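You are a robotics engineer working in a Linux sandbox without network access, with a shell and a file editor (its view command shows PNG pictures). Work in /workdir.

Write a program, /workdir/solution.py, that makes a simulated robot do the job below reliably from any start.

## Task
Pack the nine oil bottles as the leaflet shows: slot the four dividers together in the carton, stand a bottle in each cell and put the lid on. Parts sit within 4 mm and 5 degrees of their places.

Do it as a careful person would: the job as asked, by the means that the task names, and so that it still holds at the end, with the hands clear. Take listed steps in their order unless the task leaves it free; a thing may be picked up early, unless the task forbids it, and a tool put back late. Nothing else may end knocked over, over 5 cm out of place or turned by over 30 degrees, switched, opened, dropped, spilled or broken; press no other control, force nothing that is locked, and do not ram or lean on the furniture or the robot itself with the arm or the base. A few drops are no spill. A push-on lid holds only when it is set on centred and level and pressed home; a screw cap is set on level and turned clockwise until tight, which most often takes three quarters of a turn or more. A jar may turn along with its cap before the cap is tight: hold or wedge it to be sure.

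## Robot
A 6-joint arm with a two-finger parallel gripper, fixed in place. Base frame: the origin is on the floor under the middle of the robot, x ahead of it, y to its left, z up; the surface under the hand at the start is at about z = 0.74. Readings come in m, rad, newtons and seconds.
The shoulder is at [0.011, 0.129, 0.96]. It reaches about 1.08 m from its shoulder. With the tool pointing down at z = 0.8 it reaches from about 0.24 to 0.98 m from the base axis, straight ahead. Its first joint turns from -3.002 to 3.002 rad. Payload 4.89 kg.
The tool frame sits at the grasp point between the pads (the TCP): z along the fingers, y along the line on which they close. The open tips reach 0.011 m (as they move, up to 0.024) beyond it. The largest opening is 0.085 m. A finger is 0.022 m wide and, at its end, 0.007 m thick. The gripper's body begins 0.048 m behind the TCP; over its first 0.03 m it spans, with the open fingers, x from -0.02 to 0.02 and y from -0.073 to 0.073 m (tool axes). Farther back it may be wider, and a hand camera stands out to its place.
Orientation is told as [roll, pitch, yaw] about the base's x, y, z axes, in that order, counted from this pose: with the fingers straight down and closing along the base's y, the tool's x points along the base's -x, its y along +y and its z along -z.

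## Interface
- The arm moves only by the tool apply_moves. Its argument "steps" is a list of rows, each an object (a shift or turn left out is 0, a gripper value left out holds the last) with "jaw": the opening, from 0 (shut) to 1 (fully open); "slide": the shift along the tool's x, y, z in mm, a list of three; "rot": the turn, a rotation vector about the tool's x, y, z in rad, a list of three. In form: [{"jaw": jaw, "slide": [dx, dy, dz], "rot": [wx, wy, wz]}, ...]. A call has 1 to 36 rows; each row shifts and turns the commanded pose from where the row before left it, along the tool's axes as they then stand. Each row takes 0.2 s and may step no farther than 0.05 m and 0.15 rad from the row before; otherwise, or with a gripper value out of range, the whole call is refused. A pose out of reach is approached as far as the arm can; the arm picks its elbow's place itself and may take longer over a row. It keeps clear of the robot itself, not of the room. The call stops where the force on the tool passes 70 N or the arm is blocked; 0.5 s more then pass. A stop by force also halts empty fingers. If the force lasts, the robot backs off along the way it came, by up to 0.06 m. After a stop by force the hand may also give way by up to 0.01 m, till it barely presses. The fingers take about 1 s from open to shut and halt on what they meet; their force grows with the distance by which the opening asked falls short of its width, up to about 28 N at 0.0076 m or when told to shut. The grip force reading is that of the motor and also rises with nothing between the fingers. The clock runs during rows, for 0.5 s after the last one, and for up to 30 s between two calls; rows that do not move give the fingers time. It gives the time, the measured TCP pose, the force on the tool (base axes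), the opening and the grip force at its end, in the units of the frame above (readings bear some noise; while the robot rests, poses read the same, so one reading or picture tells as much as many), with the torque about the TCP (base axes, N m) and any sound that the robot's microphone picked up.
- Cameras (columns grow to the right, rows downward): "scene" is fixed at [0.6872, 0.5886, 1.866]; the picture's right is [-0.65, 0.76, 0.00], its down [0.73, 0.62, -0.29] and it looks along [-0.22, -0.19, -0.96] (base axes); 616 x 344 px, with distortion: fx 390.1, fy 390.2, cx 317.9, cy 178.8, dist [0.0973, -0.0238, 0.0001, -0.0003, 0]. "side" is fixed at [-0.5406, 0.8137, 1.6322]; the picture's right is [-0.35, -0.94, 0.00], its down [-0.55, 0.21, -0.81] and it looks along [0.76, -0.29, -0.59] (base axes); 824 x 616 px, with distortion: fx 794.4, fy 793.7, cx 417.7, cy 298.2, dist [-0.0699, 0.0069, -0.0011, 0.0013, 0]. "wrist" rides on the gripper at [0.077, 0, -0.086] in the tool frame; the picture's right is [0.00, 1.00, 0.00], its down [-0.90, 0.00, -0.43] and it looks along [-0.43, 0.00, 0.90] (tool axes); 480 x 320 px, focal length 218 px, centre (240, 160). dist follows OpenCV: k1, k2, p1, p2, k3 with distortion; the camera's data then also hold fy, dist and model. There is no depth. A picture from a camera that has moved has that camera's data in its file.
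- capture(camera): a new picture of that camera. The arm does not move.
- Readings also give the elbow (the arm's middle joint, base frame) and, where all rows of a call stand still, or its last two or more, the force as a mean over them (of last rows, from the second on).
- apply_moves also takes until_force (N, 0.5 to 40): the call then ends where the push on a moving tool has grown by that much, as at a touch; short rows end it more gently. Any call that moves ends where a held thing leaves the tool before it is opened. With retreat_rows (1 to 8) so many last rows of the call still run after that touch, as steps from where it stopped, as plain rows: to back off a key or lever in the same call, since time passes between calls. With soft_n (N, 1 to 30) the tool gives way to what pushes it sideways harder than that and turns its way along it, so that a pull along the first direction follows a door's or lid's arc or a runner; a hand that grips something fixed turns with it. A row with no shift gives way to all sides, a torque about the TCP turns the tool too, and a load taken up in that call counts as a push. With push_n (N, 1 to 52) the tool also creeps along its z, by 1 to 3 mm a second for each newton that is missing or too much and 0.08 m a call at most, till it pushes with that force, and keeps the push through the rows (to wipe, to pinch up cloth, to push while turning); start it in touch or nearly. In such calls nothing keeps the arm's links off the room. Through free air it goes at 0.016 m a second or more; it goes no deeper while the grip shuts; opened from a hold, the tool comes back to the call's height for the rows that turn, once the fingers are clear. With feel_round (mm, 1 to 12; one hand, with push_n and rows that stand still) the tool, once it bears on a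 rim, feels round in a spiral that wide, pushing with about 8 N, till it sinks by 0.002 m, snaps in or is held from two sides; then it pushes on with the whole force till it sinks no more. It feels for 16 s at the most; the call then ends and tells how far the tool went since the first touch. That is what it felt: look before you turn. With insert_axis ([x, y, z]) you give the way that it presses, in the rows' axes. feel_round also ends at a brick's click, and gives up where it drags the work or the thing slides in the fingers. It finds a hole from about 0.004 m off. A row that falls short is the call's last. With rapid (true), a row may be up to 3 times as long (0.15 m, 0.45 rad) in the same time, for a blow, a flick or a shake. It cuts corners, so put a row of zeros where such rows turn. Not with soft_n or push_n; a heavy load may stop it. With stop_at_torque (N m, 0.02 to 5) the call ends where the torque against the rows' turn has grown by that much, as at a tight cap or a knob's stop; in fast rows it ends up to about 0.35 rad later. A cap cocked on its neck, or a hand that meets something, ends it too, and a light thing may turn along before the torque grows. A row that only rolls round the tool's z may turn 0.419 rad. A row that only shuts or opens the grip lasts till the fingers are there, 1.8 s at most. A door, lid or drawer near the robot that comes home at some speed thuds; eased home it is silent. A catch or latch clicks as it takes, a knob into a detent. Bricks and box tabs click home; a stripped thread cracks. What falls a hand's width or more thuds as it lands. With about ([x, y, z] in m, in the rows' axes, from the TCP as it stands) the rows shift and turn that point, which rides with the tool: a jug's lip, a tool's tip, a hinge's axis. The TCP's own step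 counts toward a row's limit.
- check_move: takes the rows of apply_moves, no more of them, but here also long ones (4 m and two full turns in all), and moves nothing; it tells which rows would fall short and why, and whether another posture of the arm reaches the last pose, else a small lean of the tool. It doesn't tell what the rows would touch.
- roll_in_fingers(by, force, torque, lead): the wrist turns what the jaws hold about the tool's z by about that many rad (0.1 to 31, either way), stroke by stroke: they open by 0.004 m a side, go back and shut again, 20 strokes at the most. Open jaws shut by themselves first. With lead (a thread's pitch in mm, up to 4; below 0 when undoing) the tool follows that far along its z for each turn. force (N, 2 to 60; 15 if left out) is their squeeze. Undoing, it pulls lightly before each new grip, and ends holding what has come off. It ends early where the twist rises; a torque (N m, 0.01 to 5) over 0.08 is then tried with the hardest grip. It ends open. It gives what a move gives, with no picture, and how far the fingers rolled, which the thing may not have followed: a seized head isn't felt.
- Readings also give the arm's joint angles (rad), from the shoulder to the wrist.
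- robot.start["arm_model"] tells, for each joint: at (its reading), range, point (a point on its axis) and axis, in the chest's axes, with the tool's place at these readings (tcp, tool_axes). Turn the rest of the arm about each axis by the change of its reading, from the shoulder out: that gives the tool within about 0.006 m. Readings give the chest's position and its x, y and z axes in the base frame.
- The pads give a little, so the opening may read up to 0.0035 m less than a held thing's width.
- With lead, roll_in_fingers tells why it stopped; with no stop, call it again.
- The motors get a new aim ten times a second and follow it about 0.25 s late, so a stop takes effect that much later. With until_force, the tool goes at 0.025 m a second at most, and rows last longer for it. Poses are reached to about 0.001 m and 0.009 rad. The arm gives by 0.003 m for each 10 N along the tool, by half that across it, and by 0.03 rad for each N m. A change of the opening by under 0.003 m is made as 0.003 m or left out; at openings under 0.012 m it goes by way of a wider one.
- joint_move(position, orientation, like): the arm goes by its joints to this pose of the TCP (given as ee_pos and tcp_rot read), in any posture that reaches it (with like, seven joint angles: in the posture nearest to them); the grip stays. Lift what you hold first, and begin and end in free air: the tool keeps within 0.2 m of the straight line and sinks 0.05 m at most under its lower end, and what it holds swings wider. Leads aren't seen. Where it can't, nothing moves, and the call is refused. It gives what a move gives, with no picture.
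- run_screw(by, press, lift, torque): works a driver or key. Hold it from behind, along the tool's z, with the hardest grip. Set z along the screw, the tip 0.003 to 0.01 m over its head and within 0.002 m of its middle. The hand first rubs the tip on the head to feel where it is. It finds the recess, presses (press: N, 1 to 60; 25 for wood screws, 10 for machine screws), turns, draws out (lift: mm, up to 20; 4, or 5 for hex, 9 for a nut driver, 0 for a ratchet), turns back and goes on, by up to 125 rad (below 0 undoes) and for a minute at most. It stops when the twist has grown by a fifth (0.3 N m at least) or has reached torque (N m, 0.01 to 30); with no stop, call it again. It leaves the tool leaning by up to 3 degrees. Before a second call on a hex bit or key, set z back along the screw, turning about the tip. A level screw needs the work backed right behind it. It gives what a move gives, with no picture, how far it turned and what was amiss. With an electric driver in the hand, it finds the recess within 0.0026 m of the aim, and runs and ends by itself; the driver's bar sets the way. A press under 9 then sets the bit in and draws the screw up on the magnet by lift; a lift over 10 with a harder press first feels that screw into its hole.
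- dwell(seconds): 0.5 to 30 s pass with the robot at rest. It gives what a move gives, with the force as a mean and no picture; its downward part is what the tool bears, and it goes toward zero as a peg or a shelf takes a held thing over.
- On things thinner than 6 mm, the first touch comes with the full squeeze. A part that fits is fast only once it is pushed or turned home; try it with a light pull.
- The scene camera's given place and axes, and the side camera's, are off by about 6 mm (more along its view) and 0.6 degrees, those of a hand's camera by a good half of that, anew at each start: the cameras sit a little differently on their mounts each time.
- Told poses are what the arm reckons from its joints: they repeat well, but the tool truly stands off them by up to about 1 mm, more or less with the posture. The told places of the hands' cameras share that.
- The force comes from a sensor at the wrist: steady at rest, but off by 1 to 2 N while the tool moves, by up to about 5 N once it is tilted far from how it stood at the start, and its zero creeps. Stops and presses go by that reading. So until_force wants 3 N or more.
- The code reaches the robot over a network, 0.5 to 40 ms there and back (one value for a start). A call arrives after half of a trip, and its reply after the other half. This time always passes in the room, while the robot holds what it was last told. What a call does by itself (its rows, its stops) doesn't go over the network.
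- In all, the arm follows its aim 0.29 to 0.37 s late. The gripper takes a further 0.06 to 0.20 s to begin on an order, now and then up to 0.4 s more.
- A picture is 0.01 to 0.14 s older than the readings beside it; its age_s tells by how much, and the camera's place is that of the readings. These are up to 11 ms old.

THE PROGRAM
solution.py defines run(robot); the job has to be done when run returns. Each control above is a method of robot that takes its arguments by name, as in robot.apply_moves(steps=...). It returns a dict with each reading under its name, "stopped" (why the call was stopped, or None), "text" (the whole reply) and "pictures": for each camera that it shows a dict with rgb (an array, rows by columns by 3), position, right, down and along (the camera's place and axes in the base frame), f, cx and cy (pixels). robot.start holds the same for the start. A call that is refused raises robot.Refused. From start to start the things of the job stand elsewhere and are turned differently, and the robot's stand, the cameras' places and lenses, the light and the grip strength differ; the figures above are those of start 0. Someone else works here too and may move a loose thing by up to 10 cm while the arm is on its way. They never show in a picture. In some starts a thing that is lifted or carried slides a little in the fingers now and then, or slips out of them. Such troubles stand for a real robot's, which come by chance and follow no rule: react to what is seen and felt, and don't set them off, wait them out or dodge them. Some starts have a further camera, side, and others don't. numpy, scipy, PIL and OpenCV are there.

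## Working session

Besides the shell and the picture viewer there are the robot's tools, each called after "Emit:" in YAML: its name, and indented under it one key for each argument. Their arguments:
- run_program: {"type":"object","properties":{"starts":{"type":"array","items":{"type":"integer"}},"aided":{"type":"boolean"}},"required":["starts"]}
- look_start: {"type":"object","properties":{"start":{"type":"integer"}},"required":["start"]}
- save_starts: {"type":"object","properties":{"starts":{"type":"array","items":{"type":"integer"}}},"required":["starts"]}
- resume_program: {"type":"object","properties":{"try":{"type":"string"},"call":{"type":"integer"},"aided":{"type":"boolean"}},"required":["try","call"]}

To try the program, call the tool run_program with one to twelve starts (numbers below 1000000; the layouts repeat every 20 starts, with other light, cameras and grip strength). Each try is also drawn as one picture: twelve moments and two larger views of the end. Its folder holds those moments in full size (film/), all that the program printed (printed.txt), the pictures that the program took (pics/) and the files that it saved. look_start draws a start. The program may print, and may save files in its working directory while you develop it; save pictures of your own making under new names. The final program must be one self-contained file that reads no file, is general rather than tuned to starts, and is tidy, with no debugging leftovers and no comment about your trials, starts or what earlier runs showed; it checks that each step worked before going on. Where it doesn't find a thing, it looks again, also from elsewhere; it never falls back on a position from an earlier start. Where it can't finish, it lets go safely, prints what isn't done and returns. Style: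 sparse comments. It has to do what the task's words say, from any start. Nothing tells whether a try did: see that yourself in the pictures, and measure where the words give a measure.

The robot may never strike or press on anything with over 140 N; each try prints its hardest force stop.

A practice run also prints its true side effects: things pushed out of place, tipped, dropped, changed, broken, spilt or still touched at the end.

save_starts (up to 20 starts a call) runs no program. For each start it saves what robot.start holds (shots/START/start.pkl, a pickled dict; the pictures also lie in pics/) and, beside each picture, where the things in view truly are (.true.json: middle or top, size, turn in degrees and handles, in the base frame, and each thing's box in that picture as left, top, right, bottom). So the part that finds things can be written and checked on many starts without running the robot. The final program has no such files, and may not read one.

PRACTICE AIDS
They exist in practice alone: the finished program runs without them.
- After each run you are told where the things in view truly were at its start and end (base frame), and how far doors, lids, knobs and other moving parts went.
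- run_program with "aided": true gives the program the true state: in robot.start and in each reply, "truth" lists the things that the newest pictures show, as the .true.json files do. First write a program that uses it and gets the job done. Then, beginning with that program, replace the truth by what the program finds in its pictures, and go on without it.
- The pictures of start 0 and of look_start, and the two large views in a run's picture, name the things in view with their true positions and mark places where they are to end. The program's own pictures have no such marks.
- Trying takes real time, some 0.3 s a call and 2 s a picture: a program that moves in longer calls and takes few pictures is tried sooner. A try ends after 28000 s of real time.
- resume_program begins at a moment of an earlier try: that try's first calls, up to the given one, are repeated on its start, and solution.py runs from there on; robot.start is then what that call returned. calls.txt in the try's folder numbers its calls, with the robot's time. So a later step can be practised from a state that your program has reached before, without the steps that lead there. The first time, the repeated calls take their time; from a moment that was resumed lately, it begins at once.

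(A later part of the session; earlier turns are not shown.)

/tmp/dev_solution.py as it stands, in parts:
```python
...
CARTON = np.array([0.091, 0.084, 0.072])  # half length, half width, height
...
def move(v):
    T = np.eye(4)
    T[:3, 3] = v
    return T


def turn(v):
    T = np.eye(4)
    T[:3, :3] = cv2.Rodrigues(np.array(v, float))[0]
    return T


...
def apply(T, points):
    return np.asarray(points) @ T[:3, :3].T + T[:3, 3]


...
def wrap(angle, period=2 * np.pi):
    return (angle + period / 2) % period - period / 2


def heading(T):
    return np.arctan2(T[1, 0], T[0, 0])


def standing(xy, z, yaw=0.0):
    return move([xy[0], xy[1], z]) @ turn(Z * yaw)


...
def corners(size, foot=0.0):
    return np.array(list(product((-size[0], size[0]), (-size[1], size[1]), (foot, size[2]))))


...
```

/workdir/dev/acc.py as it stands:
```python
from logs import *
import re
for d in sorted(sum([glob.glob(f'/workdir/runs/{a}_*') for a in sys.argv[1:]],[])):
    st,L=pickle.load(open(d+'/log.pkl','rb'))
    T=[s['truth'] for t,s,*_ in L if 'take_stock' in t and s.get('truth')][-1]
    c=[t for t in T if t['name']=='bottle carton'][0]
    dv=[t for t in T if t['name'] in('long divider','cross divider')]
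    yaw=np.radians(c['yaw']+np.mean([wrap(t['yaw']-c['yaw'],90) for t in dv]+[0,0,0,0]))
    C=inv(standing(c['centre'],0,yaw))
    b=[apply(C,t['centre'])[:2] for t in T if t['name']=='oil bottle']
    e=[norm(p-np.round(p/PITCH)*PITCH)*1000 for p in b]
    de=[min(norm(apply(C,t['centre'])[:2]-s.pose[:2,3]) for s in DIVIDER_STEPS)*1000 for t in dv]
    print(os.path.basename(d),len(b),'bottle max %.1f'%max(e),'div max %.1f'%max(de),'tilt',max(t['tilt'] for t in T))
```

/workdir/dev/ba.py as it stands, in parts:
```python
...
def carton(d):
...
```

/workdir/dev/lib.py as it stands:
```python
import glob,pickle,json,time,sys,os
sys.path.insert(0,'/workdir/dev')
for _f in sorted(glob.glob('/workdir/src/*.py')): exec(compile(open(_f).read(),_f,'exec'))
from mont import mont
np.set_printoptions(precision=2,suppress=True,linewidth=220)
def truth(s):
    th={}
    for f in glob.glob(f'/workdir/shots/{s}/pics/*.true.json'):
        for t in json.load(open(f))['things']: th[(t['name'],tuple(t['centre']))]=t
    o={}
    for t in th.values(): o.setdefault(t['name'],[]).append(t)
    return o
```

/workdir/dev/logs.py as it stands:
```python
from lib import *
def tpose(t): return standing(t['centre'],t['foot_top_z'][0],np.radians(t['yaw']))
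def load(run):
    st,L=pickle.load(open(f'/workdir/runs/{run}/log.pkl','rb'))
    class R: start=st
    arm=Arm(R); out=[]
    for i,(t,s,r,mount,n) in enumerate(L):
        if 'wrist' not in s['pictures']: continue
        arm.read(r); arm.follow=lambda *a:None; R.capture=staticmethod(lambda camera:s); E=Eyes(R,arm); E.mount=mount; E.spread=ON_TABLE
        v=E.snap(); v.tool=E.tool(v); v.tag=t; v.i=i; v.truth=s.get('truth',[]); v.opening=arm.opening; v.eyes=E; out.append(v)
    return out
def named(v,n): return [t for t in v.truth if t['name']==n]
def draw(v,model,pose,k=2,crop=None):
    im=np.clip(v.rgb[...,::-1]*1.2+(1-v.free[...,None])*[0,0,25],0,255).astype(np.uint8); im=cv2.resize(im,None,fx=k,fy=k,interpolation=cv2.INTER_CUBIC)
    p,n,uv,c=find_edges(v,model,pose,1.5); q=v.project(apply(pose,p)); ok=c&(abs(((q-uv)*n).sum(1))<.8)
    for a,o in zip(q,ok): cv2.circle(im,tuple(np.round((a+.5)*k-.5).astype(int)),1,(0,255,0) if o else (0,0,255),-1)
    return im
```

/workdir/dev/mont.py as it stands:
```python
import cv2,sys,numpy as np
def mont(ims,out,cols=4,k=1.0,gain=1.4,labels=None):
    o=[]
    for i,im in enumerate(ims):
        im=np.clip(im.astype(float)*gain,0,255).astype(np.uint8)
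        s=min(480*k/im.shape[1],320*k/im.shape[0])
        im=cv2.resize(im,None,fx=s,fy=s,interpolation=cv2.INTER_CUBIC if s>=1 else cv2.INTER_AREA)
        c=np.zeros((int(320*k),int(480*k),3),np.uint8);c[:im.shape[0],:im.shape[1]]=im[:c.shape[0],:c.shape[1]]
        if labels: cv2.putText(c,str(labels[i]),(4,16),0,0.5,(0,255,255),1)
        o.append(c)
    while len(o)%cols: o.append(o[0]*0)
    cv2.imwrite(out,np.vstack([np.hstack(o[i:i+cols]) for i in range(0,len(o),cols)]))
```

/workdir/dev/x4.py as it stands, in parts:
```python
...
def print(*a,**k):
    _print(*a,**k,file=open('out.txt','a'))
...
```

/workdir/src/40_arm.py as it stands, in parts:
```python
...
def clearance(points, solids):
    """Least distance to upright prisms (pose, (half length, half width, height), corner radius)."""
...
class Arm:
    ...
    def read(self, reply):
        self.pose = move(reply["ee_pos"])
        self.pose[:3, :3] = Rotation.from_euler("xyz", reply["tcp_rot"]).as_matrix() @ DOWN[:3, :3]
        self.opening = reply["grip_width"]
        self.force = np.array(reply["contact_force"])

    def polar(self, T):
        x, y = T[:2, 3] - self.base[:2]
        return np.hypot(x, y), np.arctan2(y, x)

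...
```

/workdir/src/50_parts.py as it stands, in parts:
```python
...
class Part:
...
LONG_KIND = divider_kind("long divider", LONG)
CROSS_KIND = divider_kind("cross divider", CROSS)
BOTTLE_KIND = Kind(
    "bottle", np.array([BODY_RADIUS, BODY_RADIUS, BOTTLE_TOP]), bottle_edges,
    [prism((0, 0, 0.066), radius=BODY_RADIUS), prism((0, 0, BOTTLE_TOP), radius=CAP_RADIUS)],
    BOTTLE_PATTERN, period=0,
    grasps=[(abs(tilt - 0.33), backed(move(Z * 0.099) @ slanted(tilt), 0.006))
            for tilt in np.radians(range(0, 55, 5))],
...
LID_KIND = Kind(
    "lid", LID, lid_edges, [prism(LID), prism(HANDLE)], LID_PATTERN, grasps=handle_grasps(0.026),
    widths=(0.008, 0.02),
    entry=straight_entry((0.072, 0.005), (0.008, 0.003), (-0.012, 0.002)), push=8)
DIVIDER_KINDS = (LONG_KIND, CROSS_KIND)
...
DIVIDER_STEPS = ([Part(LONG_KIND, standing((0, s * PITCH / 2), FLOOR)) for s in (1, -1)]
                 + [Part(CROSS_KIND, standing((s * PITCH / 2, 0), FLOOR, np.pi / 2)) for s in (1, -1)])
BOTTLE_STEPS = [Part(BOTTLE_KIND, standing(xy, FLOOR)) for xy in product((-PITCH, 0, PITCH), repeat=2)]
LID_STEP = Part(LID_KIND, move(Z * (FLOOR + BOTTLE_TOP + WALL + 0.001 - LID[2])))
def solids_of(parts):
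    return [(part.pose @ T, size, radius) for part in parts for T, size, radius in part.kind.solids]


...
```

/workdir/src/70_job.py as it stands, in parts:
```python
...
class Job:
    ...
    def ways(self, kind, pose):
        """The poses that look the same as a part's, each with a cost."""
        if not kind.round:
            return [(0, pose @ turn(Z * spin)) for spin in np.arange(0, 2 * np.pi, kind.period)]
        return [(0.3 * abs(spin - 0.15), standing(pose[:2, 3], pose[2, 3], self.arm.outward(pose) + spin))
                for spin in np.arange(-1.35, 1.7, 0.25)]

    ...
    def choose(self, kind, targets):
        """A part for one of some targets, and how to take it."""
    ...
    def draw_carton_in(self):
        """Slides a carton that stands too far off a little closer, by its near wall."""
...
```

Emit:
run_program:
  starts: [87,88,89,90,91,92,93,94,95,96,97,98]
  aided: true

```text
start 87: the program ran to its end; ended at 888 s after 460 calls; force stops 0; side effects: none; picture: runs/028_start87/film.png
truly, at the start (base frame, m): bottle carton middle [0.652, 0.341, 0.776], turned 141.0 degrees; long divider middle [0.668, 0.082, 0.778], turned -45.0 degrees; cross divider middle [0.716, 0.13, 0.778], turned -45.0 degrees; long divider middle [0.692, 0.106, 0.778], turned -45.0 degrees; cross divider middle [0.74, 0.154, 0.778], turned -45.0 degrees; oil bottle middle [0.409, 0.398, 0.794], turned 149.0 degrees; oil bottle middle [0.333, 0.464, 0.794], turned -123.0 degrees; oil bottle middle [0.504, 0.271, 0.794], turned 105.0 degrees; oil bottle middle [0.627, 0.597, 0.794], turned 44.0 degrees; oil bottle middle [0.511, 0.511, 0.794], turned 9.0 degrees; oil bottle middle [0.752, 0.497, 0.794], turned 37.0 degrees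; oil bottle middle [0.383, 0.529, 0.794], turned -169.0 degrees; oil bottle middle [0.352, 0.618, 0.794], turned -147.0 degrees; oil bottle middle [0.536, 0.641, 0.794], turned -95.0 degrees; carton lid middle [0.916, 0.211, 0.789], turned -55.0 degrees; divider stand middle [0.704, 0.118, 0.752], turned -45.0 degrees
truly, at the end (base frame, m): bottle carton middle [0.65, 0.341, 0.776], turned 141.0 degrees; long divider middle [0.633, 0.32, 0.776], turned 141.0 degrees; cross divider middle [0.63, 0.359, 0.776], turned -130.0 degrees; long divider middle [0.668, 0.363, 0.776], turned 141.0 degrees; cross divider middle [0.671, 0.324, 0.776], turned -129.0 degrees; oil bottle middle [0.616, 0.3, 0.798], turned 100.0 degrees; oil bottle middle [0.658, 0.264, 0.798], turned -159.0 degrees; oil bottle middle [0.573, 0.333, 0.798], turned 78.0 degrees; oil bottle middle [0.685, 0.383, 0.798], turned 1.0 degrees; oil bottle middle [0.65, 0.341, 0.798], turned -37.0 degrees; oil bottle middle [0.727, 0.348, 0.798], turned 29.0 degrees; oil bottle middle [0.609, 0.376, 0.798], turned 138.0 degrees; oil bottle middle [0.693, 0.306, 0.798], turned 174.0 degrees; oil bottle middle [0.642, 0.418, 0.798], turned -155.0 degrees; carton lid middle [0.65, 0.341, 0.835], turned -39.0 degrees; divider stand middle [0.703, 0.118, 0.752], turned -45.0 degrees
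Done: the dividers and the nine bottles are in the carton, and the lid is on.

start 88: the program ran to its end; ended at 873 s after 459 calls; force stops 0; side effects: none; picture: runs/028_start88/film.png
truly, at the start (base frame, m): bottle carton middle [0.699, 0.34, 0.776], turned -42.0 degrees; long divider middle [0.706, 0.059, 0.778], turned -59.0 degrees; cross divider middle [0.765, 0.094, 0.778], turned -59.0 degrees; long divider middle [0.735, 0.076, 0.778], turned -59.0 degrees; cross divider middle [0.794, 0.111, 0.778], turned -59.0 degrees; oil bottle middle [0.773, 0.493, 0.794], turned 22.0 degrees; oil bottle middle [0.286, 0.564, 0.794], turned -53.0 degrees; oil bottle middle [0.553, 0.478, 0.794], turned 163.0 degrees; oil bottle middle [0.399, 0.413, 0.794], turned -23.0 degrees; oil bottle middle [0.615, 0.219, 0.794], turned -51.0 degrees; oil bottle middle [0.526, 0.265, 0.794], turned 134.0 degrees; oil bottle middle [0.532, 0.692, 0.794], turned -176.0 degrees; oil bottle middle [0.568, 0.612, 0.794], turned 5.0 degrees; oil bottle middle [0.346, 0.659, 0.794], turned 81.0 degrees; carton lid middle [1.029, 0.199, 0.789], turned 20.0 degrees; divider stand middle [0.75, 0.085, 0.752], turned -59.0 degrees
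truly, at the end (base frame, m): bottle carton middle [0.699, 0.34, 0.776], turned -42.0 degrees; long divider middle [0.68, 0.319, 0.776], turned 138.0 degrees; cross divider middle [0.679, 0.358, 0.776], turned -133.0 degrees; long divider middle [0.718, 0.36, 0.776], turned 137.0 degrees; cross divider middle [0.719, 0.322, 0.776], turned -132.0 degrees; oil bottle middle [0.776, 0.343, 0.798], turned 12.0 degrees; oil bottle middle [0.658, 0.378, 0.798], turned -132.0 degrees; oil bottle middle [0.698, 0.34, 0.798], turned 119.0 degrees; oil bottle middle [0.622, 0.335, 0.798], turned -71.0 degrees; oil bottle middle [0.703, 0.262, 0.798], turned -50.0 degrees; oil bottle middle [0.663, 0.298, 0.798], turned 102.0 degrees; oil bottle middle [0.735, 0.38, 0.798], turned 129.0 degrees; oil bottle middle [0.695, 0.417, 0.798], turned -55.0 degrees; oil bottle middle [0.738, 0.303, 0.798], turned 39.0 degrees; carton lid middle [0.7, 0.34, 0.835], turned -43.0 degrees; divider stand middle [0.751, 0.085, 0.752], turned -60.0 degrees
Done: the dividers and the nine bottles are in the carton, and the lid is on.

start 89: the program ran to its end; ended at 743 s after 445 calls; force stops 0; side effects: none; picture: runs/028_start89/film.png
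truly, at the start (base frame, m): bottle carton middle [0.657, 0.401, 0.776], turned -75.0 degrees; long divider middle [0.752, 0.099, 0.778], turned -24.0 degrees; cross divider middle [0.78, 0.162, 0.778], turned -24.0 degrees; long divider middle [0.766, 0.131, 0.778], turned -24.0 degrees; cross divider middle [0.793, 0.193, 0.778], turned -24.0 degrees; oil bottle middle [0.49, 0.338, 0.794], turned -145.0 degrees; oil bottle middle [0.5, 0.499, 0.794], turned -95.0 degrees; oil bottle middle [0.316, 0.572, 0.794], turned 135.0 degrees; oil bottle middle [0.744, 0.557, 0.794], turned -150.0 degrees; oil bottle middle [0.416, 0.424, 0.794], turned -155.0 degrees; oil bottle middle [0.508, 0.603, 0.794], turned 60.0 degrees; oil bottle middle [0.34, 0.477, 0.794], turned -173.0 degrees; oil bottle middle [0.366, 0.728, 0.794], turned -85.0 degrees; oil bottle middle [0.404, 0.559, 0.794], turned 44.0 degrees; carton lid middle [1.01, 0.345, 0.789], turned 169.0 degrees
truly, at the end (base frame, m): bottle carton middle [0.657, 0.404, 0.776], turned -76.0 degrees; long divider middle [0.631, 0.398, 0.776], turned 104.0 degrees; cross divider middle [0.651, 0.431, 0.776], turned -166.0 degrees; long divider middle [0.684, 0.411, 0.776], turned -76.0 degrees; cross divider middle [0.664, 0.378, 0.776], turned -166.0 degrees; oil bottle middle [0.617, 0.337, 0.798], turned -139.0 degrees; oil bottle middle [0.643, 0.458, 0.798], turned -106.0 degrees; oil bottle middle [0.67, 0.351, 0.798], turned 113.0 degrees; oil bottle middle [0.697, 0.471, 0.798], turned -153.0 degrees; oil bottle middle [0.603, 0.392, 0.798], turned -155.0 degrees; oil bottle middle [0.723, 0.365, 0.798], turned 49.0 degrees; oil bottle middle [0.59, 0.444, 0.798], turned 166.0 degrees; oil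 bottle middle [0.711, 0.418, 0.798], turned -106.0 degrees; oil bottle middle [0.657, 0.403, 0.798], turned 31.0 degrees; carton lid middle [0.656, 0.403, 0.835], turned 104.0 degrees; divider stand middle [0.773, 0.146, 0.752], turned -24.0 degrees
Done: the dividers and the nine bottles are in the carton, and the lid is on.

start 90: the program ran to its end; ended at 951 s after 520 calls; force stops 0; side effects: none; picture: runs/028_start90/film.png
truly, at the start (base frame, m): bottle carton middle [0.647, 0.407, 0.776], turned 69.0 degrees; long divider middle [0.669, 0.083, 0.778], turned -48.0 degrees; cross divider middle [0.72, 0.129, 0.778], turned -48.0 degrees; long divider middle [0.694, 0.106, 0.778], turned -48.0 degrees; cross divider middle [0.745, 0.151, 0.778], turned -48.0 degrees; oil bottle middle [0.439, 0.742, 0.794], turned 146.0 degrees; oil bottle middle [0.317, 0.78, 0.794], turned -49.0 degrees; oil bottle middle [0.369, 0.515, 0.794], turned 102.0 degrees; oil bottle middle [0.261, 0.553, 0.794], turned 63.0 degrees; oil bottle middle [0.467, 0.34, 0.794], turned -96.0 degrees; oil bottle middle [0.505, 0.623, 0.794], turned -82.0 degrees; oil bottle middle [0.581, 0.577, 0.794], turned -171.0 degrees; oil bottle middle [0.341, 0.662, 0.794], turned -20.0 degrees; oil bottle middle [0.414, 0.413, 0.794], turned 168.0 degrees; carton lid middle [0.94, 0.327, 0.789], turned 16.0 degrees
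truly, at the end (base frame, m): bottle carton middle [0.648, 0.411, 0.776], turned 69.0 degrees; long divider middle [0.623, 0.421, 0.776], turned 69.0 degrees; cross divider middle [0.658, 0.436, 0.776], turned -21.0 degrees; long divider middle [0.674, 0.401, 0.776], turned 69.0 degrees; cross divider middle [0.639, 0.385, 0.776], turned 159.0 degrees; oil bottle middle [0.719, 0.443, 0.798], turned 117.0 degrees; oil bottle middle [0.667, 0.462, 0.798], turned -112.0 degrees; oil bottle middle [0.648, 0.411, 0.798], turned 46.0 degrees; oil bottle middle [0.68, 0.341, 0.798], turned 25.0 degrees; oil bottle middle [0.629, 0.36, 0.798], turned -106.0 degrees; oil bottle middle [0.617, 0.482, 0.798], turned -124.0 degrees; oil bottle middle [0.699, 0.39, 0.798], turned 173.0 degrees; oil bottle middle [0.578, 0.378, 0.798], turned -155.0 degrees; oil bottle middle [0.596, 0.431, 0.798], turned 129.0 degrees; carton lid middle [0.648, 0.411, 0.835], turned 69.0 degrees; divider stand middle [0.708, 0.118, 0.752], turned -48.0 degrees
Done: the dividers and the nine bottles are in the carton, and the lid is on.

start 91: the program ran to its end; ended at 734 s after 443 calls; force stops 0; side effects: none; picture: runs/028_start91/film.png
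truly, at the start (base frame, m): bottle carton middle [0.619, 0.539, 0.776], turned -140.0 degrees; long divider middle [0.735, 0.096, 0.778], turned -47.0 degrees; cross divider middle [0.785, 0.143, 0.778], turned -47.0 degrees; long divider middle [0.76, 0.12, 0.778], turned -47.0 degrees; cross divider middle [0.81, 0.166, 0.778], turned -47.0 degrees; oil bottle middle [0.638, 0.273, 0.794], turned -161.0 degrees; oil bottle middle [0.417, 0.67, 0.794], turned 53.0 degrees; oil bottle middle [0.344, 0.756, 0.794], turned 121.0 degrees; oil bottle middle [0.796, 0.481, 0.794], turned -145.0 degrees; oil bottle middle [0.353, 0.605, 0.794], turned 62.0 degrees; oil bottle middle [0.478, 0.761, 0.794], turned 171.0 degrees; oil bottle middle [0.395, 0.502, 0.794], turned -31.0 degrees; oil bottle middle [0.51, 0.845, 0.794], turned 120.0 degrees; oil bottle middle [0.225, 0.64, 0.794], turned -170.0 degrees; carton lid middle [0.882, 0.322, 0.789], turned -20.0 degrees; divider stand middle [0.772, 0.131, 0.752], turned -47.0 degrees
truly, at the end (base frame, m): bottle carton middle [0.621, 0.542, 0.776], turned -140.0 degrees; long divider middle [0.604, 0.563, 0.776], turned 40.0 degrees; cross divider middle [0.643, 0.559, 0.776], turned 130.0 degrees; long divider middle [0.64, 0.521, 0.776], turned 40.0 degrees; cross divider middle [0.6, 0.524, 0.776], turned 130.0 degrees; oil bottle middle [0.579, 0.508, 0.798], turned -113.0 degrees; oil bottle middle [0.621, 0.542, 0.798], turned 64.0 degrees; oil bottle middle [0.586, 0.583, 0.798], turned 100.0 degrees; oil bottle middle [0.663, 0.577, 0.798], turned -106.0 degrees; oil bottle middle [0.657, 0.499, 0.798], turned 66.0 degrees; oil bottle middle [0.699, 0.535, 0.798], turned 178.0 degrees; oil bottle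 middle [0.616, 0.464, 0.798], turned -19.0 degrees; oil bottle middle [0.628, 0.619, 0.798], turned 105.0 degrees; oil bottle middle [0.544, 0.548, 0.798], turned 162.0 degrees; carton lid middle [0.622, 0.543, 0.835], turned -140.0 degrees; leaflet middle [0.88, 0.686, 0.873], turned -45.0 degrees
Done: the dividers and the nine bottles are in the carton, and the lid is on.

start 92: the program ran to its end; ended at 939 s after 476 calls; force stops 0; side effects: none; picture: runs/028_start92/film.png
truly, at the start (base frame, m): bottle carton middle [0.724, 0.6, 0.776], turned -132.0 degrees; long divider middle [0.722, 0.176, 0.778], turned -41.0 degrees; cross divider middle [0.767, 0.227, 0.778], turned -41.0 degrees; long divider middle [0.744, 0.201, 0.778], turned -41.0 degrees; cross divider middle [0.789, 0.253, 0.778], turned -41.0 degrees; oil bottle middle [0.608, 0.329, 0.794], turned -82.0 degrees; oil bottle middle [0.547, 0.602, 0.794], turned -45.0 degrees; oil bottle middle [0.325, 0.888, 0.794], turned 180.0 degrees; oil bottle middle [0.374, 0.658, 0.794], turned -176.0 degrees; oil bottle middle [0.383, 0.802, 0.794], turned -161.0 degrees; oil bottle middle [0.468, 0.58, 0.794], turned 86.0 degrees; oil bottle middle [0.681, 0.426, 0.794], turned -108.0 degrees; oil bottle middle [0.292, 0.721, 0.794], turned -22.0 degrees; oil bottle middle [0.593, 0.804, 0.794], turned 7.0 degrees; carton lid middle [0.897, 0.389, 0.789], turned 74.0 degrees
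truly, at the end (base frame, m): bottle carton middle [0.725, 0.601, 0.776], turned -125.0 degrees; long divider middle [0.703, 0.617, 0.776], turned -125.0 degrees; cross divider middle [0.741, 0.624, 0.776], turned -35.0 degrees; long divider middle [0.748, 0.586, 0.776], turned -125.0 degrees; cross divider middle [0.71, 0.579, 0.776], turned 145.0 degrees; oil bottle middle [0.65, 0.588, 0.798], turned -110.0 degrees; oil bottle middle [0.77, 0.57, 0.798], turned -57.0 degrees; oil bottle middle [0.756, 0.646, 0.798], turned 106.0 degrees; oil bottle middle [0.738, 0.524, 0.798], turned 158.0 degrees; oil bottle middle [0.711, 0.678, 0.798], turned 130.0 degrees; oil bottle middle [0.694, 0.557, 0.798], turned 32.0 degrees; oil bottle middle [0.681, 0.634, 0.798], turned -140.0 degrees; oil bottle middle [0.725, 0.603, 0.798], turned -94.0 degrees; oil bottle middle [0.802, 0.616, 0.798], turned -13.0 degrees; carton lid middle [0.725, 0.601, 0.835], turned 55.0 degrees; leaflet middle [0.904, 0.734, 0.873], turned -43.0 degrees
Done: the dividers and the nine bottles are in the carton, and the lid is on.

start 93: the program ran to its end; ended at 758 s after 486 calls; force stops 0; side effects: none; picture: runs/028_start93/film.png
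truly, at the start (base frame, m): bottle carton middle [0.674, 0.476, 0.776], turned -53.0 degrees; long divider middle [0.686, 0.178, 0.778], turned -39.0 degrees; cross divider middle [0.729, 0.23, 0.778], turned -39.0 degrees; long divider middle [0.708, 0.204, 0.778], turned -39.0 degrees; cross divider middle [0.751, 0.257, 0.778], turned -39.0 degrees; oil bottle middle [0.478, 0.425, 0.794], turned -131.0 degrees; oil bottle middle [0.273, 0.729, 0.794], turned 127.0 degrees; oil bottle middle [0.337, 0.681, 0.794], turned 111.0 degrees; oil bottle middle [0.546, 0.312, 0.794], turned 107.0 degrees; oil bottle middle [0.476, 0.671, 0.794], turned 54.0 degrees; oil bottle middle [0.495, 0.749, 0.794], turned -40.0 degrees; oil bottle middle [0.475, 0.554, 0.794], turned 131.0 degrees; oil bottle middle [0.37, 0.489, 0.794], turned 74.0 degrees; oil bottle middle [0.597, 0.634, 0.794], turned -82.0 degrees; carton lid middle [0.973, 0.325, 0.789], turned -44.0 degrees
truly, at the end (base frame, m): bottle carton middle [0.674, 0.479, 0.776], turned -54.0 degrees; long divider middle [0.651, 0.463, 0.776], turned 126.0 degrees; cross divider middle [0.658, 0.501, 0.776], turned 36.0 degrees; long divider middle [0.696, 0.495, 0.776], turned 126.0 degrees; cross divider middle [0.69, 0.457, 0.776], turned -145.0 degrees; oil bottle middle [0.597, 0.491, 0.798], turned -134.0 degrees; oil bottle middle [0.642, 0.524, 0.798], turned 95.0 degrees; oil bottle middle [0.708, 0.436, 0.798], turned 77.0 degrees; oil bottle middle [0.63, 0.447, 0.798], turned 139.0 degrees; oil bottle middle [0.719, 0.513, 0.798], turned 79.0 degrees; oil bottle middle [0.687, 0.555, 0.798], turned -58.0 degrees; oil bottle middle [0.675, 0.479, 0.798], turned 145.0 degrees; oil bottle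 middle [0.662, 0.404, 0.798], turned 50.0 degrees; oil bottle middle [0.75, 0.466, 0.798], turned -98.0 degrees; carton lid middle [0.674, 0.479, 0.835], turned -55.0 degrees; divider stand middle [0.717, 0.216, 0.752], turned -41.0 degrees
Done: the dividers and the nine bottles are in the carton, and the lid is on.

start 94: the program ran to its end; ended at 887 s after 458 calls; force stops 0; side effects: none; picture: runs/028_start94/film.png
truly, at the start (base frame, m): bottle carton middle [0.699, 0.504, 0.776], turned 147.0 degrees; long divider middle [0.741, 0.176, 0.778], turned -57.0 degrees; cross divider middle [0.798, 0.213, 0.778], turned -57.0 degrees; long divider middle [0.77, 0.195, 0.778], turned -57.0 degrees; cross divider middle [0.827, 0.232, 0.778], turned -57.0 degrees; oil bottle middle [0.54, 0.594, 0.794], turned 41.0 degrees; oil bottle middle [0.397, 0.546, 0.794], turned -69.0 degrees; oil bottle middle [0.607, 0.772, 0.794], turned -176.0 degrees; oil bottle middle [0.582, 0.348, 0.794], turned -134.0 degrees; oil bottle middle [0.446, 0.614, 0.794], turned 47.0 degrees; oil bottle middle [0.399, 0.711, 0.794], turned -33.0 degrees; oil bottle middle [0.65, 0.689, 0.794], turned -8.0 degrees; oil bottle middle [0.602, 0.627, 0.794], turned 52.0 degrees; oil bottle middle [0.498, 0.692, 0.794], turned 138.0 degrees; carton lid middle [0.931, 0.364, 0.789], turned 138.0 degrees
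truly, at the end (base frame, m): bottle carton middle [0.697, 0.504, 0.776], turned 148.0 degrees; long divider middle [0.683, 0.481, 0.776], turned 148.0 degrees; cross divider middle [0.675, 0.519, 0.776], turned -122.0 degrees; long divider middle [0.713, 0.528, 0.776], turned 148.0 degrees; cross divider middle [0.721, 0.49, 0.776], turned -122.0 degrees; oil bottle middle [0.652, 0.534, 0.798], turned -2.0 degrees; oil bottle middle [0.669, 0.457, 0.798], turned -119.0 degrees; oil bottle middle [0.773, 0.52, 0.798], turned 163.0 degrees; oil bottle middle [0.623, 0.487, 0.798], turned -155.0 degrees; oil bottle middle [0.715, 0.429, 0.798], turned 22.0 degrees; oil bottle middle [0.698, 0.503, 0.798], turned -88.0 degrees; oil bottle middle [0.726, 0.549, 0.798], turned -46.0 degrees; oil bottle middle [0.68, 0.581, 0.798], turned 1.0 degrees; oil bottle middle [0.743, 0.474, 0.798], turned 115.0 degrees; carton lid middle [0.698, 0.505, 0.835], turned 147.0 degrees; divider stand middle [0.786, 0.205, 0.752], turned -57.0 degrees
Done: the dividers and the nine bottles are in the carton, and the lid is on.

start 95: the program ran to its end; ended at 826 s after 450 calls; force stops 0; side effects: none; picture: runs/028_start95/film.png
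truly, at the start (base frame, m): bottle carton middle [0.626, 0.428, 0.776], turned -44.0 degrees; long divider middle [0.731, 0.104, 0.778], turned -50.0 degrees; cross divider middle [0.784, 0.147, 0.778], turned -50.0 degrees; long divider middle [0.758, 0.126, 0.778], turned -50.0 degrees; cross divider middle [0.81, 0.169, 0.778], turned -50.0 degrees; oil bottle middle [0.563, 0.585, 0.794], turned -100.0 degrees; oil bottle middle [0.381, 0.519, 0.794], turned 3.0 degrees; oil bottle middle [0.407, 0.642, 0.794], turned 37.0 degrees; oil bottle middle [0.317, 0.632, 0.794], turned -149.0 degrees; oil bottle middle [0.593, 0.787, 0.794], turned 152.0 degrees; oil bottle middle [0.483, 0.543, 0.794], turned 12.0 degrees; oil bottle middle [0.591, 0.258, 0.794], turned -178.0 degrees; oil bottle middle [0.442, 0.464, 0.794], turned 177.0 degrees; oil bottle middle [0.807, 0.441, 0.794], turned 161.0 degrees; carton lid middle [1.035, 0.302, 0.789], turned -38.0 degrees
truly, at the end (base frame, m): bottle carton middle [0.626, 0.429, 0.776], turned -44.0 degrees; long divider middle [0.607, 0.409, 0.776], turned -44.0 degrees; cross divider middle [0.607, 0.448, 0.776], turned -134.0 degrees; long divider middle [0.645, 0.449, 0.776], turned 136.0 degrees; cross divider middle [0.646, 0.411, 0.776], turned -133.0 degrees; oil bottle middle [0.625, 0.508, 0.798], turned -64.0 degrees; oil bottle middle [0.628, 0.351, 0.798], turned -23.0 degrees; oil bottle middle [0.667, 0.391, 0.798], turned 7.0 degrees; oil bottle middle [0.586, 0.468, 0.798], turned -132.0 degrees; oil bottle middle [0.703, 0.43, 0.798], turned 130.0 degrees; oil bottle middle [0.626, 0.428, 0.798], turned -43.0 degrees; oil bottle middle [0.547, 0.428, 0.798], turned -115.0 degrees; oil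 bottle middle [0.588, 0.389, 0.798], turned 119.0 degrees; oil bottle middle [0.664, 0.468, 0.798], turned 125.0 degrees; carton lid middle [0.626, 0.428, 0.835], turned -44.0 degrees; divider stand middle [0.77, 0.136, 0.752], turned -50.0 degrees
Done: the dividers and the nine bottles are in the carton, and the lid is on.

start 96: the program ran to its end; ended at 738 s after 447 calls; force stops 0; side effects: none; picture: runs/028_start96/film.png
truly, at the start (base frame, m): bottle carton middle [0.604, 0.398, 0.776], turned -49.0 degrees; long divider middle [0.624, 0.152, 0.778], turned -58.0 degrees; cross divider middle [0.681, 0.188, 0.778], turned -58.0 degrees; long divider middle [0.653, 0.17, 0.778], turned -58.0 degrees; cross divider middle [0.71, 0.206, 0.778], turned -58.0 degrees; oil bottle middle [0.392, 0.351, 0.794], turned 85.0 degrees; oil bottle middle [0.183, 0.606, 0.794], turned -143.0 degrees; oil bottle middle [0.386, 0.592, 0.794], turned 11.0 degrees; oil bottle middle [0.506, 0.799, 0.794], turned -80.0 degrees; oil bottle middle [0.484, 0.702, 0.794], turned 56.0 degrees; oil bottle middle [0.316, 0.449, 0.794], turned -18.0 degrees; oil bottle middle [0.2, 0.716, 0.794], turned 123.0 degrees; oil bottle middle [0.485, 0.488, 0.794], turned -124.0 degrees; oil bottle middle [0.53, 0.552, 0.794], turned 109.0 degrees; carton lid middle [0.924, 0.312, 0.789], turned -1.0 degrees; divider stand middle [0.667, 0.179, 0.752], turned -58.0 degrees
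truly, at the end (base frame, m): bottle carton middle [0.602, 0.399, 0.776], turned -50.0 degrees; long divider middle [0.581, 0.382, 0.776], turned 130.0 degrees; cross divider middle [0.585, 0.421, 0.776], turned -140.0 degrees; long divider middle [0.623, 0.418, 0.776], turned 130.0 degrees; cross divider middle [0.62, 0.379, 0.776], turned -140.0 degrees; oil bottle middle [0.523, 0.405, 0.798], turned 123.0 degrees; oil bottle middle [0.596, 0.321, 0.798], turned 169.0 degrees; oil bottle middle [0.602, 0.399, 0.798], turned 30.0 degrees; oil bottle middle [0.679, 0.392, 0.798], turned -109.0 degrees; oil bottle middle [0.644, 0.435, 0.798], turned 79.0 degrees; oil bottle middle [0.56, 0.364, 0.798], turned 1.0 degrees; oil bottle middle [0.608, 0.477, 0.798], turned 128.0 degrees; oil bottle middle [0.567, 0.441, 0.798], turned -89.0 degrees; oil bottle middle [0.638, 0.357, 0.798], turned 91.0 degrees; carton lid middle [0.603, 0.399, 0.835], turned 130.0 degrees; divider stand middle [0.666, 0.179, 0.752], turned -58.0 degrees
Done: the dividers and the nine bottles are in the carton, and the lid is on.

start 97: the program ran to its end; ended at 1047 s after 549 calls; force stops 0; side effects: none; picture: runs/028_start97/film.png
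truly, at the start (base frame, m): bottle carton middle [0.679, 0.458, 0.776], turned -125.0 degrees; long divider middle [0.809, 0.096, 0.778], turned -45.0 degrees; cross divider middle [0.857, 0.144, 0.778], turned -45.0 degrees; long divider middle [0.833, 0.12, 0.778], turned -45.0 degrees; cross divider middle [0.881, 0.168, 0.778], turned -45.0 degrees; oil bottle middle [0.672, 0.263, 0.794], turned 47.0 degrees; oil bottle middle [0.404, 0.439, 0.794], turned -56.0 degrees; oil bottle middle [0.342, 0.665, 0.794], turned 152.0 degrees; oil bottle middle [0.569, 0.271, 0.794], turned -102.0 degrees; oil bottle middle [0.508, 0.365, 0.794], turned -50.0 degrees; oil bottle middle [0.504, 0.491, 0.794], turned 17.0 degrees; oil bottle middle [0.422, 0.701, 0.794], turned -61.0 degrees; oil bottle middle [0.424, 0.576, 0.794], turned 17.0 degrees; oil bottle middle [0.51, 0.739, 0.794], turned -171.0 degrees; carton lid middle [0.97, 0.445, 0.789], turned 136.0 degrees
truly, at the end (base frame, m): bottle carton middle [0.682, 0.463, 0.776], turned -125.0 degrees; long divider middle [0.66, 0.479, 0.776], turned 55.0 degrees; cross divider middle [0.698, 0.485, 0.776], turned 145.0 degrees; long divider middle [0.705, 0.447, 0.776], turned 55.0 degrees; cross divider middle [0.667, 0.44, 0.776], turned 145.0 degrees; oil bottle middle [0.728, 0.433, 0.798], turned 57.0 degrees; oil bottle middle [0.65, 0.418, 0.798], turned -102.0 degrees; oil bottle middle [0.668, 0.54, 0.798], turned 84.0 degrees; oil bottle middle [0.695, 0.387, 0.798], turned -99.0 degrees; oil bottle middle [0.637, 0.495, 0.798], turned -92.0 degrees; oil bottle middle [0.682, 0.463, 0.798], turned -23.0 degrees; oil bottle middle [0.713, 0.508, 0.798], turned -116.0 degrees; oil bottle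 middle [0.605, 0.449, 0.798], turned 14.0 degrees; oil bottle middle [0.758, 0.477, 0.798], turned 166.0 degrees; carton lid middle [0.68, 0.463, 0.835], turned 55.0 degrees; leaflet middle [0.765, 0.73, 0.873], turned -47.0 degrees
Done: the dividers and the nine bottles are in the carton, and the lid is on.

start 98: the program ran to its end; ended at 760 s after 451 calls; force stops 0; side effects: none; picture: runs/028_start98/film.png
truly, at the start (base frame, m): bottle carton middle [0.713, 0.537, 0.776], turned -45.0 degrees; long divider middle [0.826, 0.066, 0.778], turned -51.0 degrees; cross divider middle [0.879, 0.108, 0.778], turned -51.0 degrees; long divider middle [0.853, 0.087, 0.778], turned -51.0 degrees; cross divider middle [0.906, 0.13, 0.778], turned -51.0 degrees; oil bottle middle [0.758, 0.233, 0.794], turned -102.0 degrees; oil bottle middle [0.498, 0.44, 0.794], turned -151.0 degrees; oil bottle middle [0.368, 0.525, 0.794], turned -177.0 degrees; oil bottle middle [0.521, 0.616, 0.794], turned 46.0 degrees; oil bottle middle [0.355, 0.657, 0.794], turned 136.0 degrees; oil bottle middle [0.681, 0.317, 0.794], turned 54.0 degrees; oil bottle middle [0.478, 0.555, 0.794], turned -24.0 degrees; oil bottle middle [0.498, 0.692, 0.794], turned 114.0 degrees; oil bottle middle [0.703, 0.718, 0.794], turned 133.0 degrees; carton lid middle [1.005, 0.245, 0.789], turned 38.0 degrees
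truly, at the end (base frame, m): bottle carton middle [0.711, 0.539, 0.776], turned -45.0 degrees; long divider middle [0.691, 0.52, 0.776], turned 135.0 degrees; cross divider middle [0.692, 0.558, 0.776], turned -135.0 degrees; long divider middle [0.73, 0.558, 0.776], turned 135.0 degrees; cross divider middle [0.73, 0.52, 0.776], turned -135.0 degrees; oil bottle middle [0.749, 0.5, 0.798], turned -85.0 degrees; oil bottle middle [0.671, 0.5, 0.798], turned -116.0 degrees; oil bottle middle [0.633, 0.539, 0.798], turned -150.0 degrees; oil bottle middle [0.71, 0.617, 0.798], turned 81.0 degrees; oil bottle middle [0.71, 0.539, 0.798], turned 152.0 degrees; oil bottle middle [0.673, 0.578, 0.798], turned 114.0 degrees; oil bottle middle [0.711, 0.461, 0.798], turned -41.0 degrees; oil bottle middle [0.75, 0.578, 0.798], turned 140.0 degrees; oil bottle middle [0.788, 0.538, 0.798], turned 123.0 degrees; carton lid middle [0.711, 0.54, 0.835], turned -45.0 degrees; leaflet middle [0.996, 0.639, 0.873], turned -47.0 degrees
Done: the dividers and the nine bottles are in the carton, and the lid is on.
```

```bash
cd /workdir && cat > dev/rep2.sh <<'E'
#!/bin/bash
# only the lines that show a retry, a failure or a weak fit
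for d in /workdir/runs/$1_*; do python3 - $d <<'P'
import sys,re,os
L=open(sys.argv[1]+'/out.txt').read().split('\n')
print('==',os.path.basename(sys.argv[1]),L[0][:8],[l for l in L if l.startswith('end')])
for l in L[1:90]:
    n=len(re.findall(r'dz',l))
    if not l.strip() or l.startswith('end') or l.startswith('stock 13'): continue
    sup=[float(x) for x in re.findall(r'(?:H|ca|lo|cr|bo|li|lid)(\d\.\d\d)',l)]
    if l[:2] in('bo','li','lo','cr') and n==(2 if l[:2] in('lo','cr') else 1) and len(re.findall(r' c\d',l))==1 and '!' not in l and min(sup)>=.36 and 'STOP' not in l: continue
    print(l.replace('the commanded pose is now the measured one','')[:420])
P
done
E
chmod +x dev/rep2.sh; dev/rep2.sh 028; cd dev; python acc.py 028
```

```text
== 028_start87 cal0.91  ['end 888.4 cpu 15']
bo4@31/192 c0.0/20 bo1.00[ 0  0 -1] bo0.91[ 1  0 -1] H0.34! H0.88[1 0 0] ca0.94[ 0  1 -1] dz0.7 ca1.00[0 0 0] bo1.00[0 1 0] 
== 028_start88 cal0.91  ['end 873.1 cpu 15']
== 028_start89 cal0.90  ['end 743.0 cpu 10']
== 028_start90 cal0.89  ['end 950.5 cpu 17']
bo8@50/291 c0.3/15 bo0.93[ 1  0 -2] bo0.71[ 1  0 -2]   <call 302 STOP stopped in row 12: the held thing left the tool;  [0.3402, 0.6603, 0.9545] 0.0 [] >
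  FAILED the bottle slipped out of the fingers pic 52 call 302
stock 8 
up@79/431 survey {'li': 1, 'fa': 1} c0.3/30 fa0.72[ 1  0 -1]t90 fa0.77[ 0 -1  0]t90 survey {'li': 1, 'bo': 1} 
== 028_start91 cal0.93  ['end 733.8 cpu 12']
== 028_start92 cal0.90  ['end 938.6 cpu 15']
li13@77/443 c0.4/15 li0.11! survey {'li': 1} c0.4/15 li0.91[2 1 0] li0.83[2 1 0] H0.82[1 0 0] H0.81[1 1 0] dz-1.1 lid0.63 True 
== 028_start93 cal0.93  ['end 758.4 cpu 15']
cr2@20/112 c0.1/5 cr1.00[0 0 0] cr0.71[0 0 1]   <call 123 STOP stopped in row 10: the held thing left the tool;  [0.7298, 0.23, 0.8835] 0.0 [] >
  FAILED the cross divider slipped out of the fingers pic 22 call 123
stock 2 
cr2@23/129 stand1.06 stand1.11 survey {'bo': 9, 'li': 1, 'cr': 2} c0.1/5 cr1.00[0 0 0] cr0.64[ 0 -1  0]   <call 145 STOP stopped in row 10: the held thing left the tool;  [0.7277, 0.2318, 0.882] 0.0 [] >
  FAILED the cross divider slipped out of the fingers pic 27 call 145
stock 2 
== 028_start94 cal0.92  ['end 886.6 cpu 15']
== 028_start95 cal0.90  ['end 825.9 cpu 16']
== 028_start96 cal0.95  ['end 738.2 cpu 16']
== 028_start97 cal0.90  ['end 1047.3 cpu 20']
lo0@10/33 c0.1/5 lo1.00[0 0 0] lo0.91[-1  0  1]   <call 43 STOP stopped in row 10: the held thing left the tool;  [0.8076, 0.096, 0.8907] 0.0 [] >
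  FAILED the long divider slipped out of the fingers pic 12 call 43
stock 0 
bo7@50/289 c0.0/20 bo1.00[ 0  0 -1] bo0.87[ 0  0 -1]   <call 300 STOP stopped in row 12: the held thing left the tool;  [0.423, 0.5747, 0.9702] 0.0 ['heard: thud'] >
  FAILED the bottle slipped out of the fingers pic 52 call 300
stock 7 
up@84/457 survey {'li': 1, 'fa': 1} c0.3/30 fa0.79[ 0  1 -1]t90 fa0.74[0 0 0]t90 survey {'li': 1, 'bo': 1} 
== 028_start98 cal0.91  ['end 759.6 cpu 16']
li13@76/418 c0.5/25 li0.00! survey {'li': 1} c0.7/35 li0.85[-1  0  0] li0.83[0 0 0] H0.81[ 1  0 -1] H0.84[ 0  1 -1] dz-1.0 lid1.00 True 
028_start87 9 bottle max 1.8 div max 1.5 tilt 0
028_start88 9 bottle max 1.7 div max 0.8 tilt 0
028_start89 9 bottle max 1.5 div max 0.9 tilt 1
028_start90 9 bottle max 1.7 div max 0.9 tilt 0
028_start91 9 bottle max 1.9 div max 1.3 tilt 1
028_start92 9 bottle max 2.0 div max 0.9 tilt 2
028_start93 9 bottle max 2.4 div max 0.7 tilt 2
028_start94 9 bottle max 1.9 div max 1.6 tilt 0
028_start95 9 bottle max 1.4 div max 1.1 tilt 0
028_start96 9 bottle max 1.7 div max 1.3 tilt 1
028_start97 9 bottle max 1.8 div max 0.9 tilt 1
028_start98 9 bottle max 1.3 div max 0.7 tilt 1
```

```bash
cd /workdir/dev && cat > t27.py <<'E'
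from lib import *
K={'long divider':LONG_KIND,'cross divider':CROSS_KIND,'oil bottle':BOTTLE_KIND,'carton lid':LID_KIND}
tpose=lambda t:standing(t['centre'],t['foot_top_z'][0],np.radians(t['yaw']))
rng=np.random.default_rng(int(sys.argv[1])); n=bad=0; t0=time.time()
while time.time()-t0<500:
    s=rng.integers(20)
    class R: start=pickle.load(open(f'/workdir/shots/{s}/start.pkl','rb'))
    T=truth(s); J=Job(R); S=J.scene
    D=move(np.r_[rng.uniform(-.03,.03,2),0])
    S.carton=S.home=D@tpose(T['bottle carton'][0])@turn(Z*rng.uniform(0,6.28))
    c=np.mean([t['centre'] for k in ('long divider','cross divider') for t in T[k]],0); W=move(c)@turn(Z*rng.uniform(-.4,.4))@move(-c)
    S.loose=[Part(k,D@(W if k in DIVIDER_KINDS else np.eye(4))@tpose(t)@turn(Z*rng.uniform(0,6.28)*(k is LID_KIND))) for nme,k in K.items() for t in sorted(T[nme],key=lambda t:t['centre'][0])]
    foot=np.vstack([np.linspace(a,b,15) for a,b in zip(corners(CARTON)[[0,2,6,4]],corners(CARTON)[[2,6,4,0]])])
    if clearance(apply(S.carton,foot),solids_of(S.loose))<.02: continue
    J.steps=DIVIDER_STEPS+sorted(BOTTLE_STEPS,key=lambda st:-J.arm.polar(S.carton@st.pose)[0])+[LID_STEP]
    J.arm.travel=J.arm.go=J.arm.grip=lambda *a,**k:None; J.grips=lambda k:True; S.find_carton=lambda *a:None; S.survey=lambda *a:None
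    out=''; worst=0
    for st in J.steps:
        J.draw_carton_in(); L=list(S.loose)
        try:
            p,pl=J.choose(st.kind,J.ways(st.kind,S.carton@st.pose)); S.loose.remove(p); worst=max(worst,pl.cost*(st.kind is not LID_KIND))
        except Failed:
            p=[q for q in L if q.kind is st.kind][0]; out+=f'FAIL {st.kind.name} r{J.arm.polar(p.pose)[0]:.3f} a{np.degrees(wrap(heading(p.pose)-J.arm.polar(p.pose)[1],np.pi)):.0f}; '; S.loose=[q for q in L if q is not p]
        S.packed.append(st)
    n+=1; bad+=bool(out)
    if out or worst>1.2: print(s,'carton r%.3f a%.0f'%(J.arm.polar(S.home)[0],np.degrees(wrap(heading(S.home)-J.arm.polar(S.home)[1],np.pi))),out,'%.1f'%worst,flush=True)
print(n,bad)
E
(OMP_NUM_THREADS=1 python t27.py 1 > /tmp/a1 &  OMP_NUM_THREADS=1 python t27.py 2 > /tmp/a2; wait); cat /tmp/a1 /tmp/a2 | cut -c1-200
```

```text
3 carton r0.935 a84 FAIL long divider r0.678 a-62;  0.9
126 1
3 carton r0.931 a87 FAIL long divider r0.703 a-86;  0.8
12 carton r0.897 a13  1.3
3 carton r0.918 a81 FAIL long divider r0.694 a-86;  0.4
18 carton r0.825 a62  1.9
124 2
```

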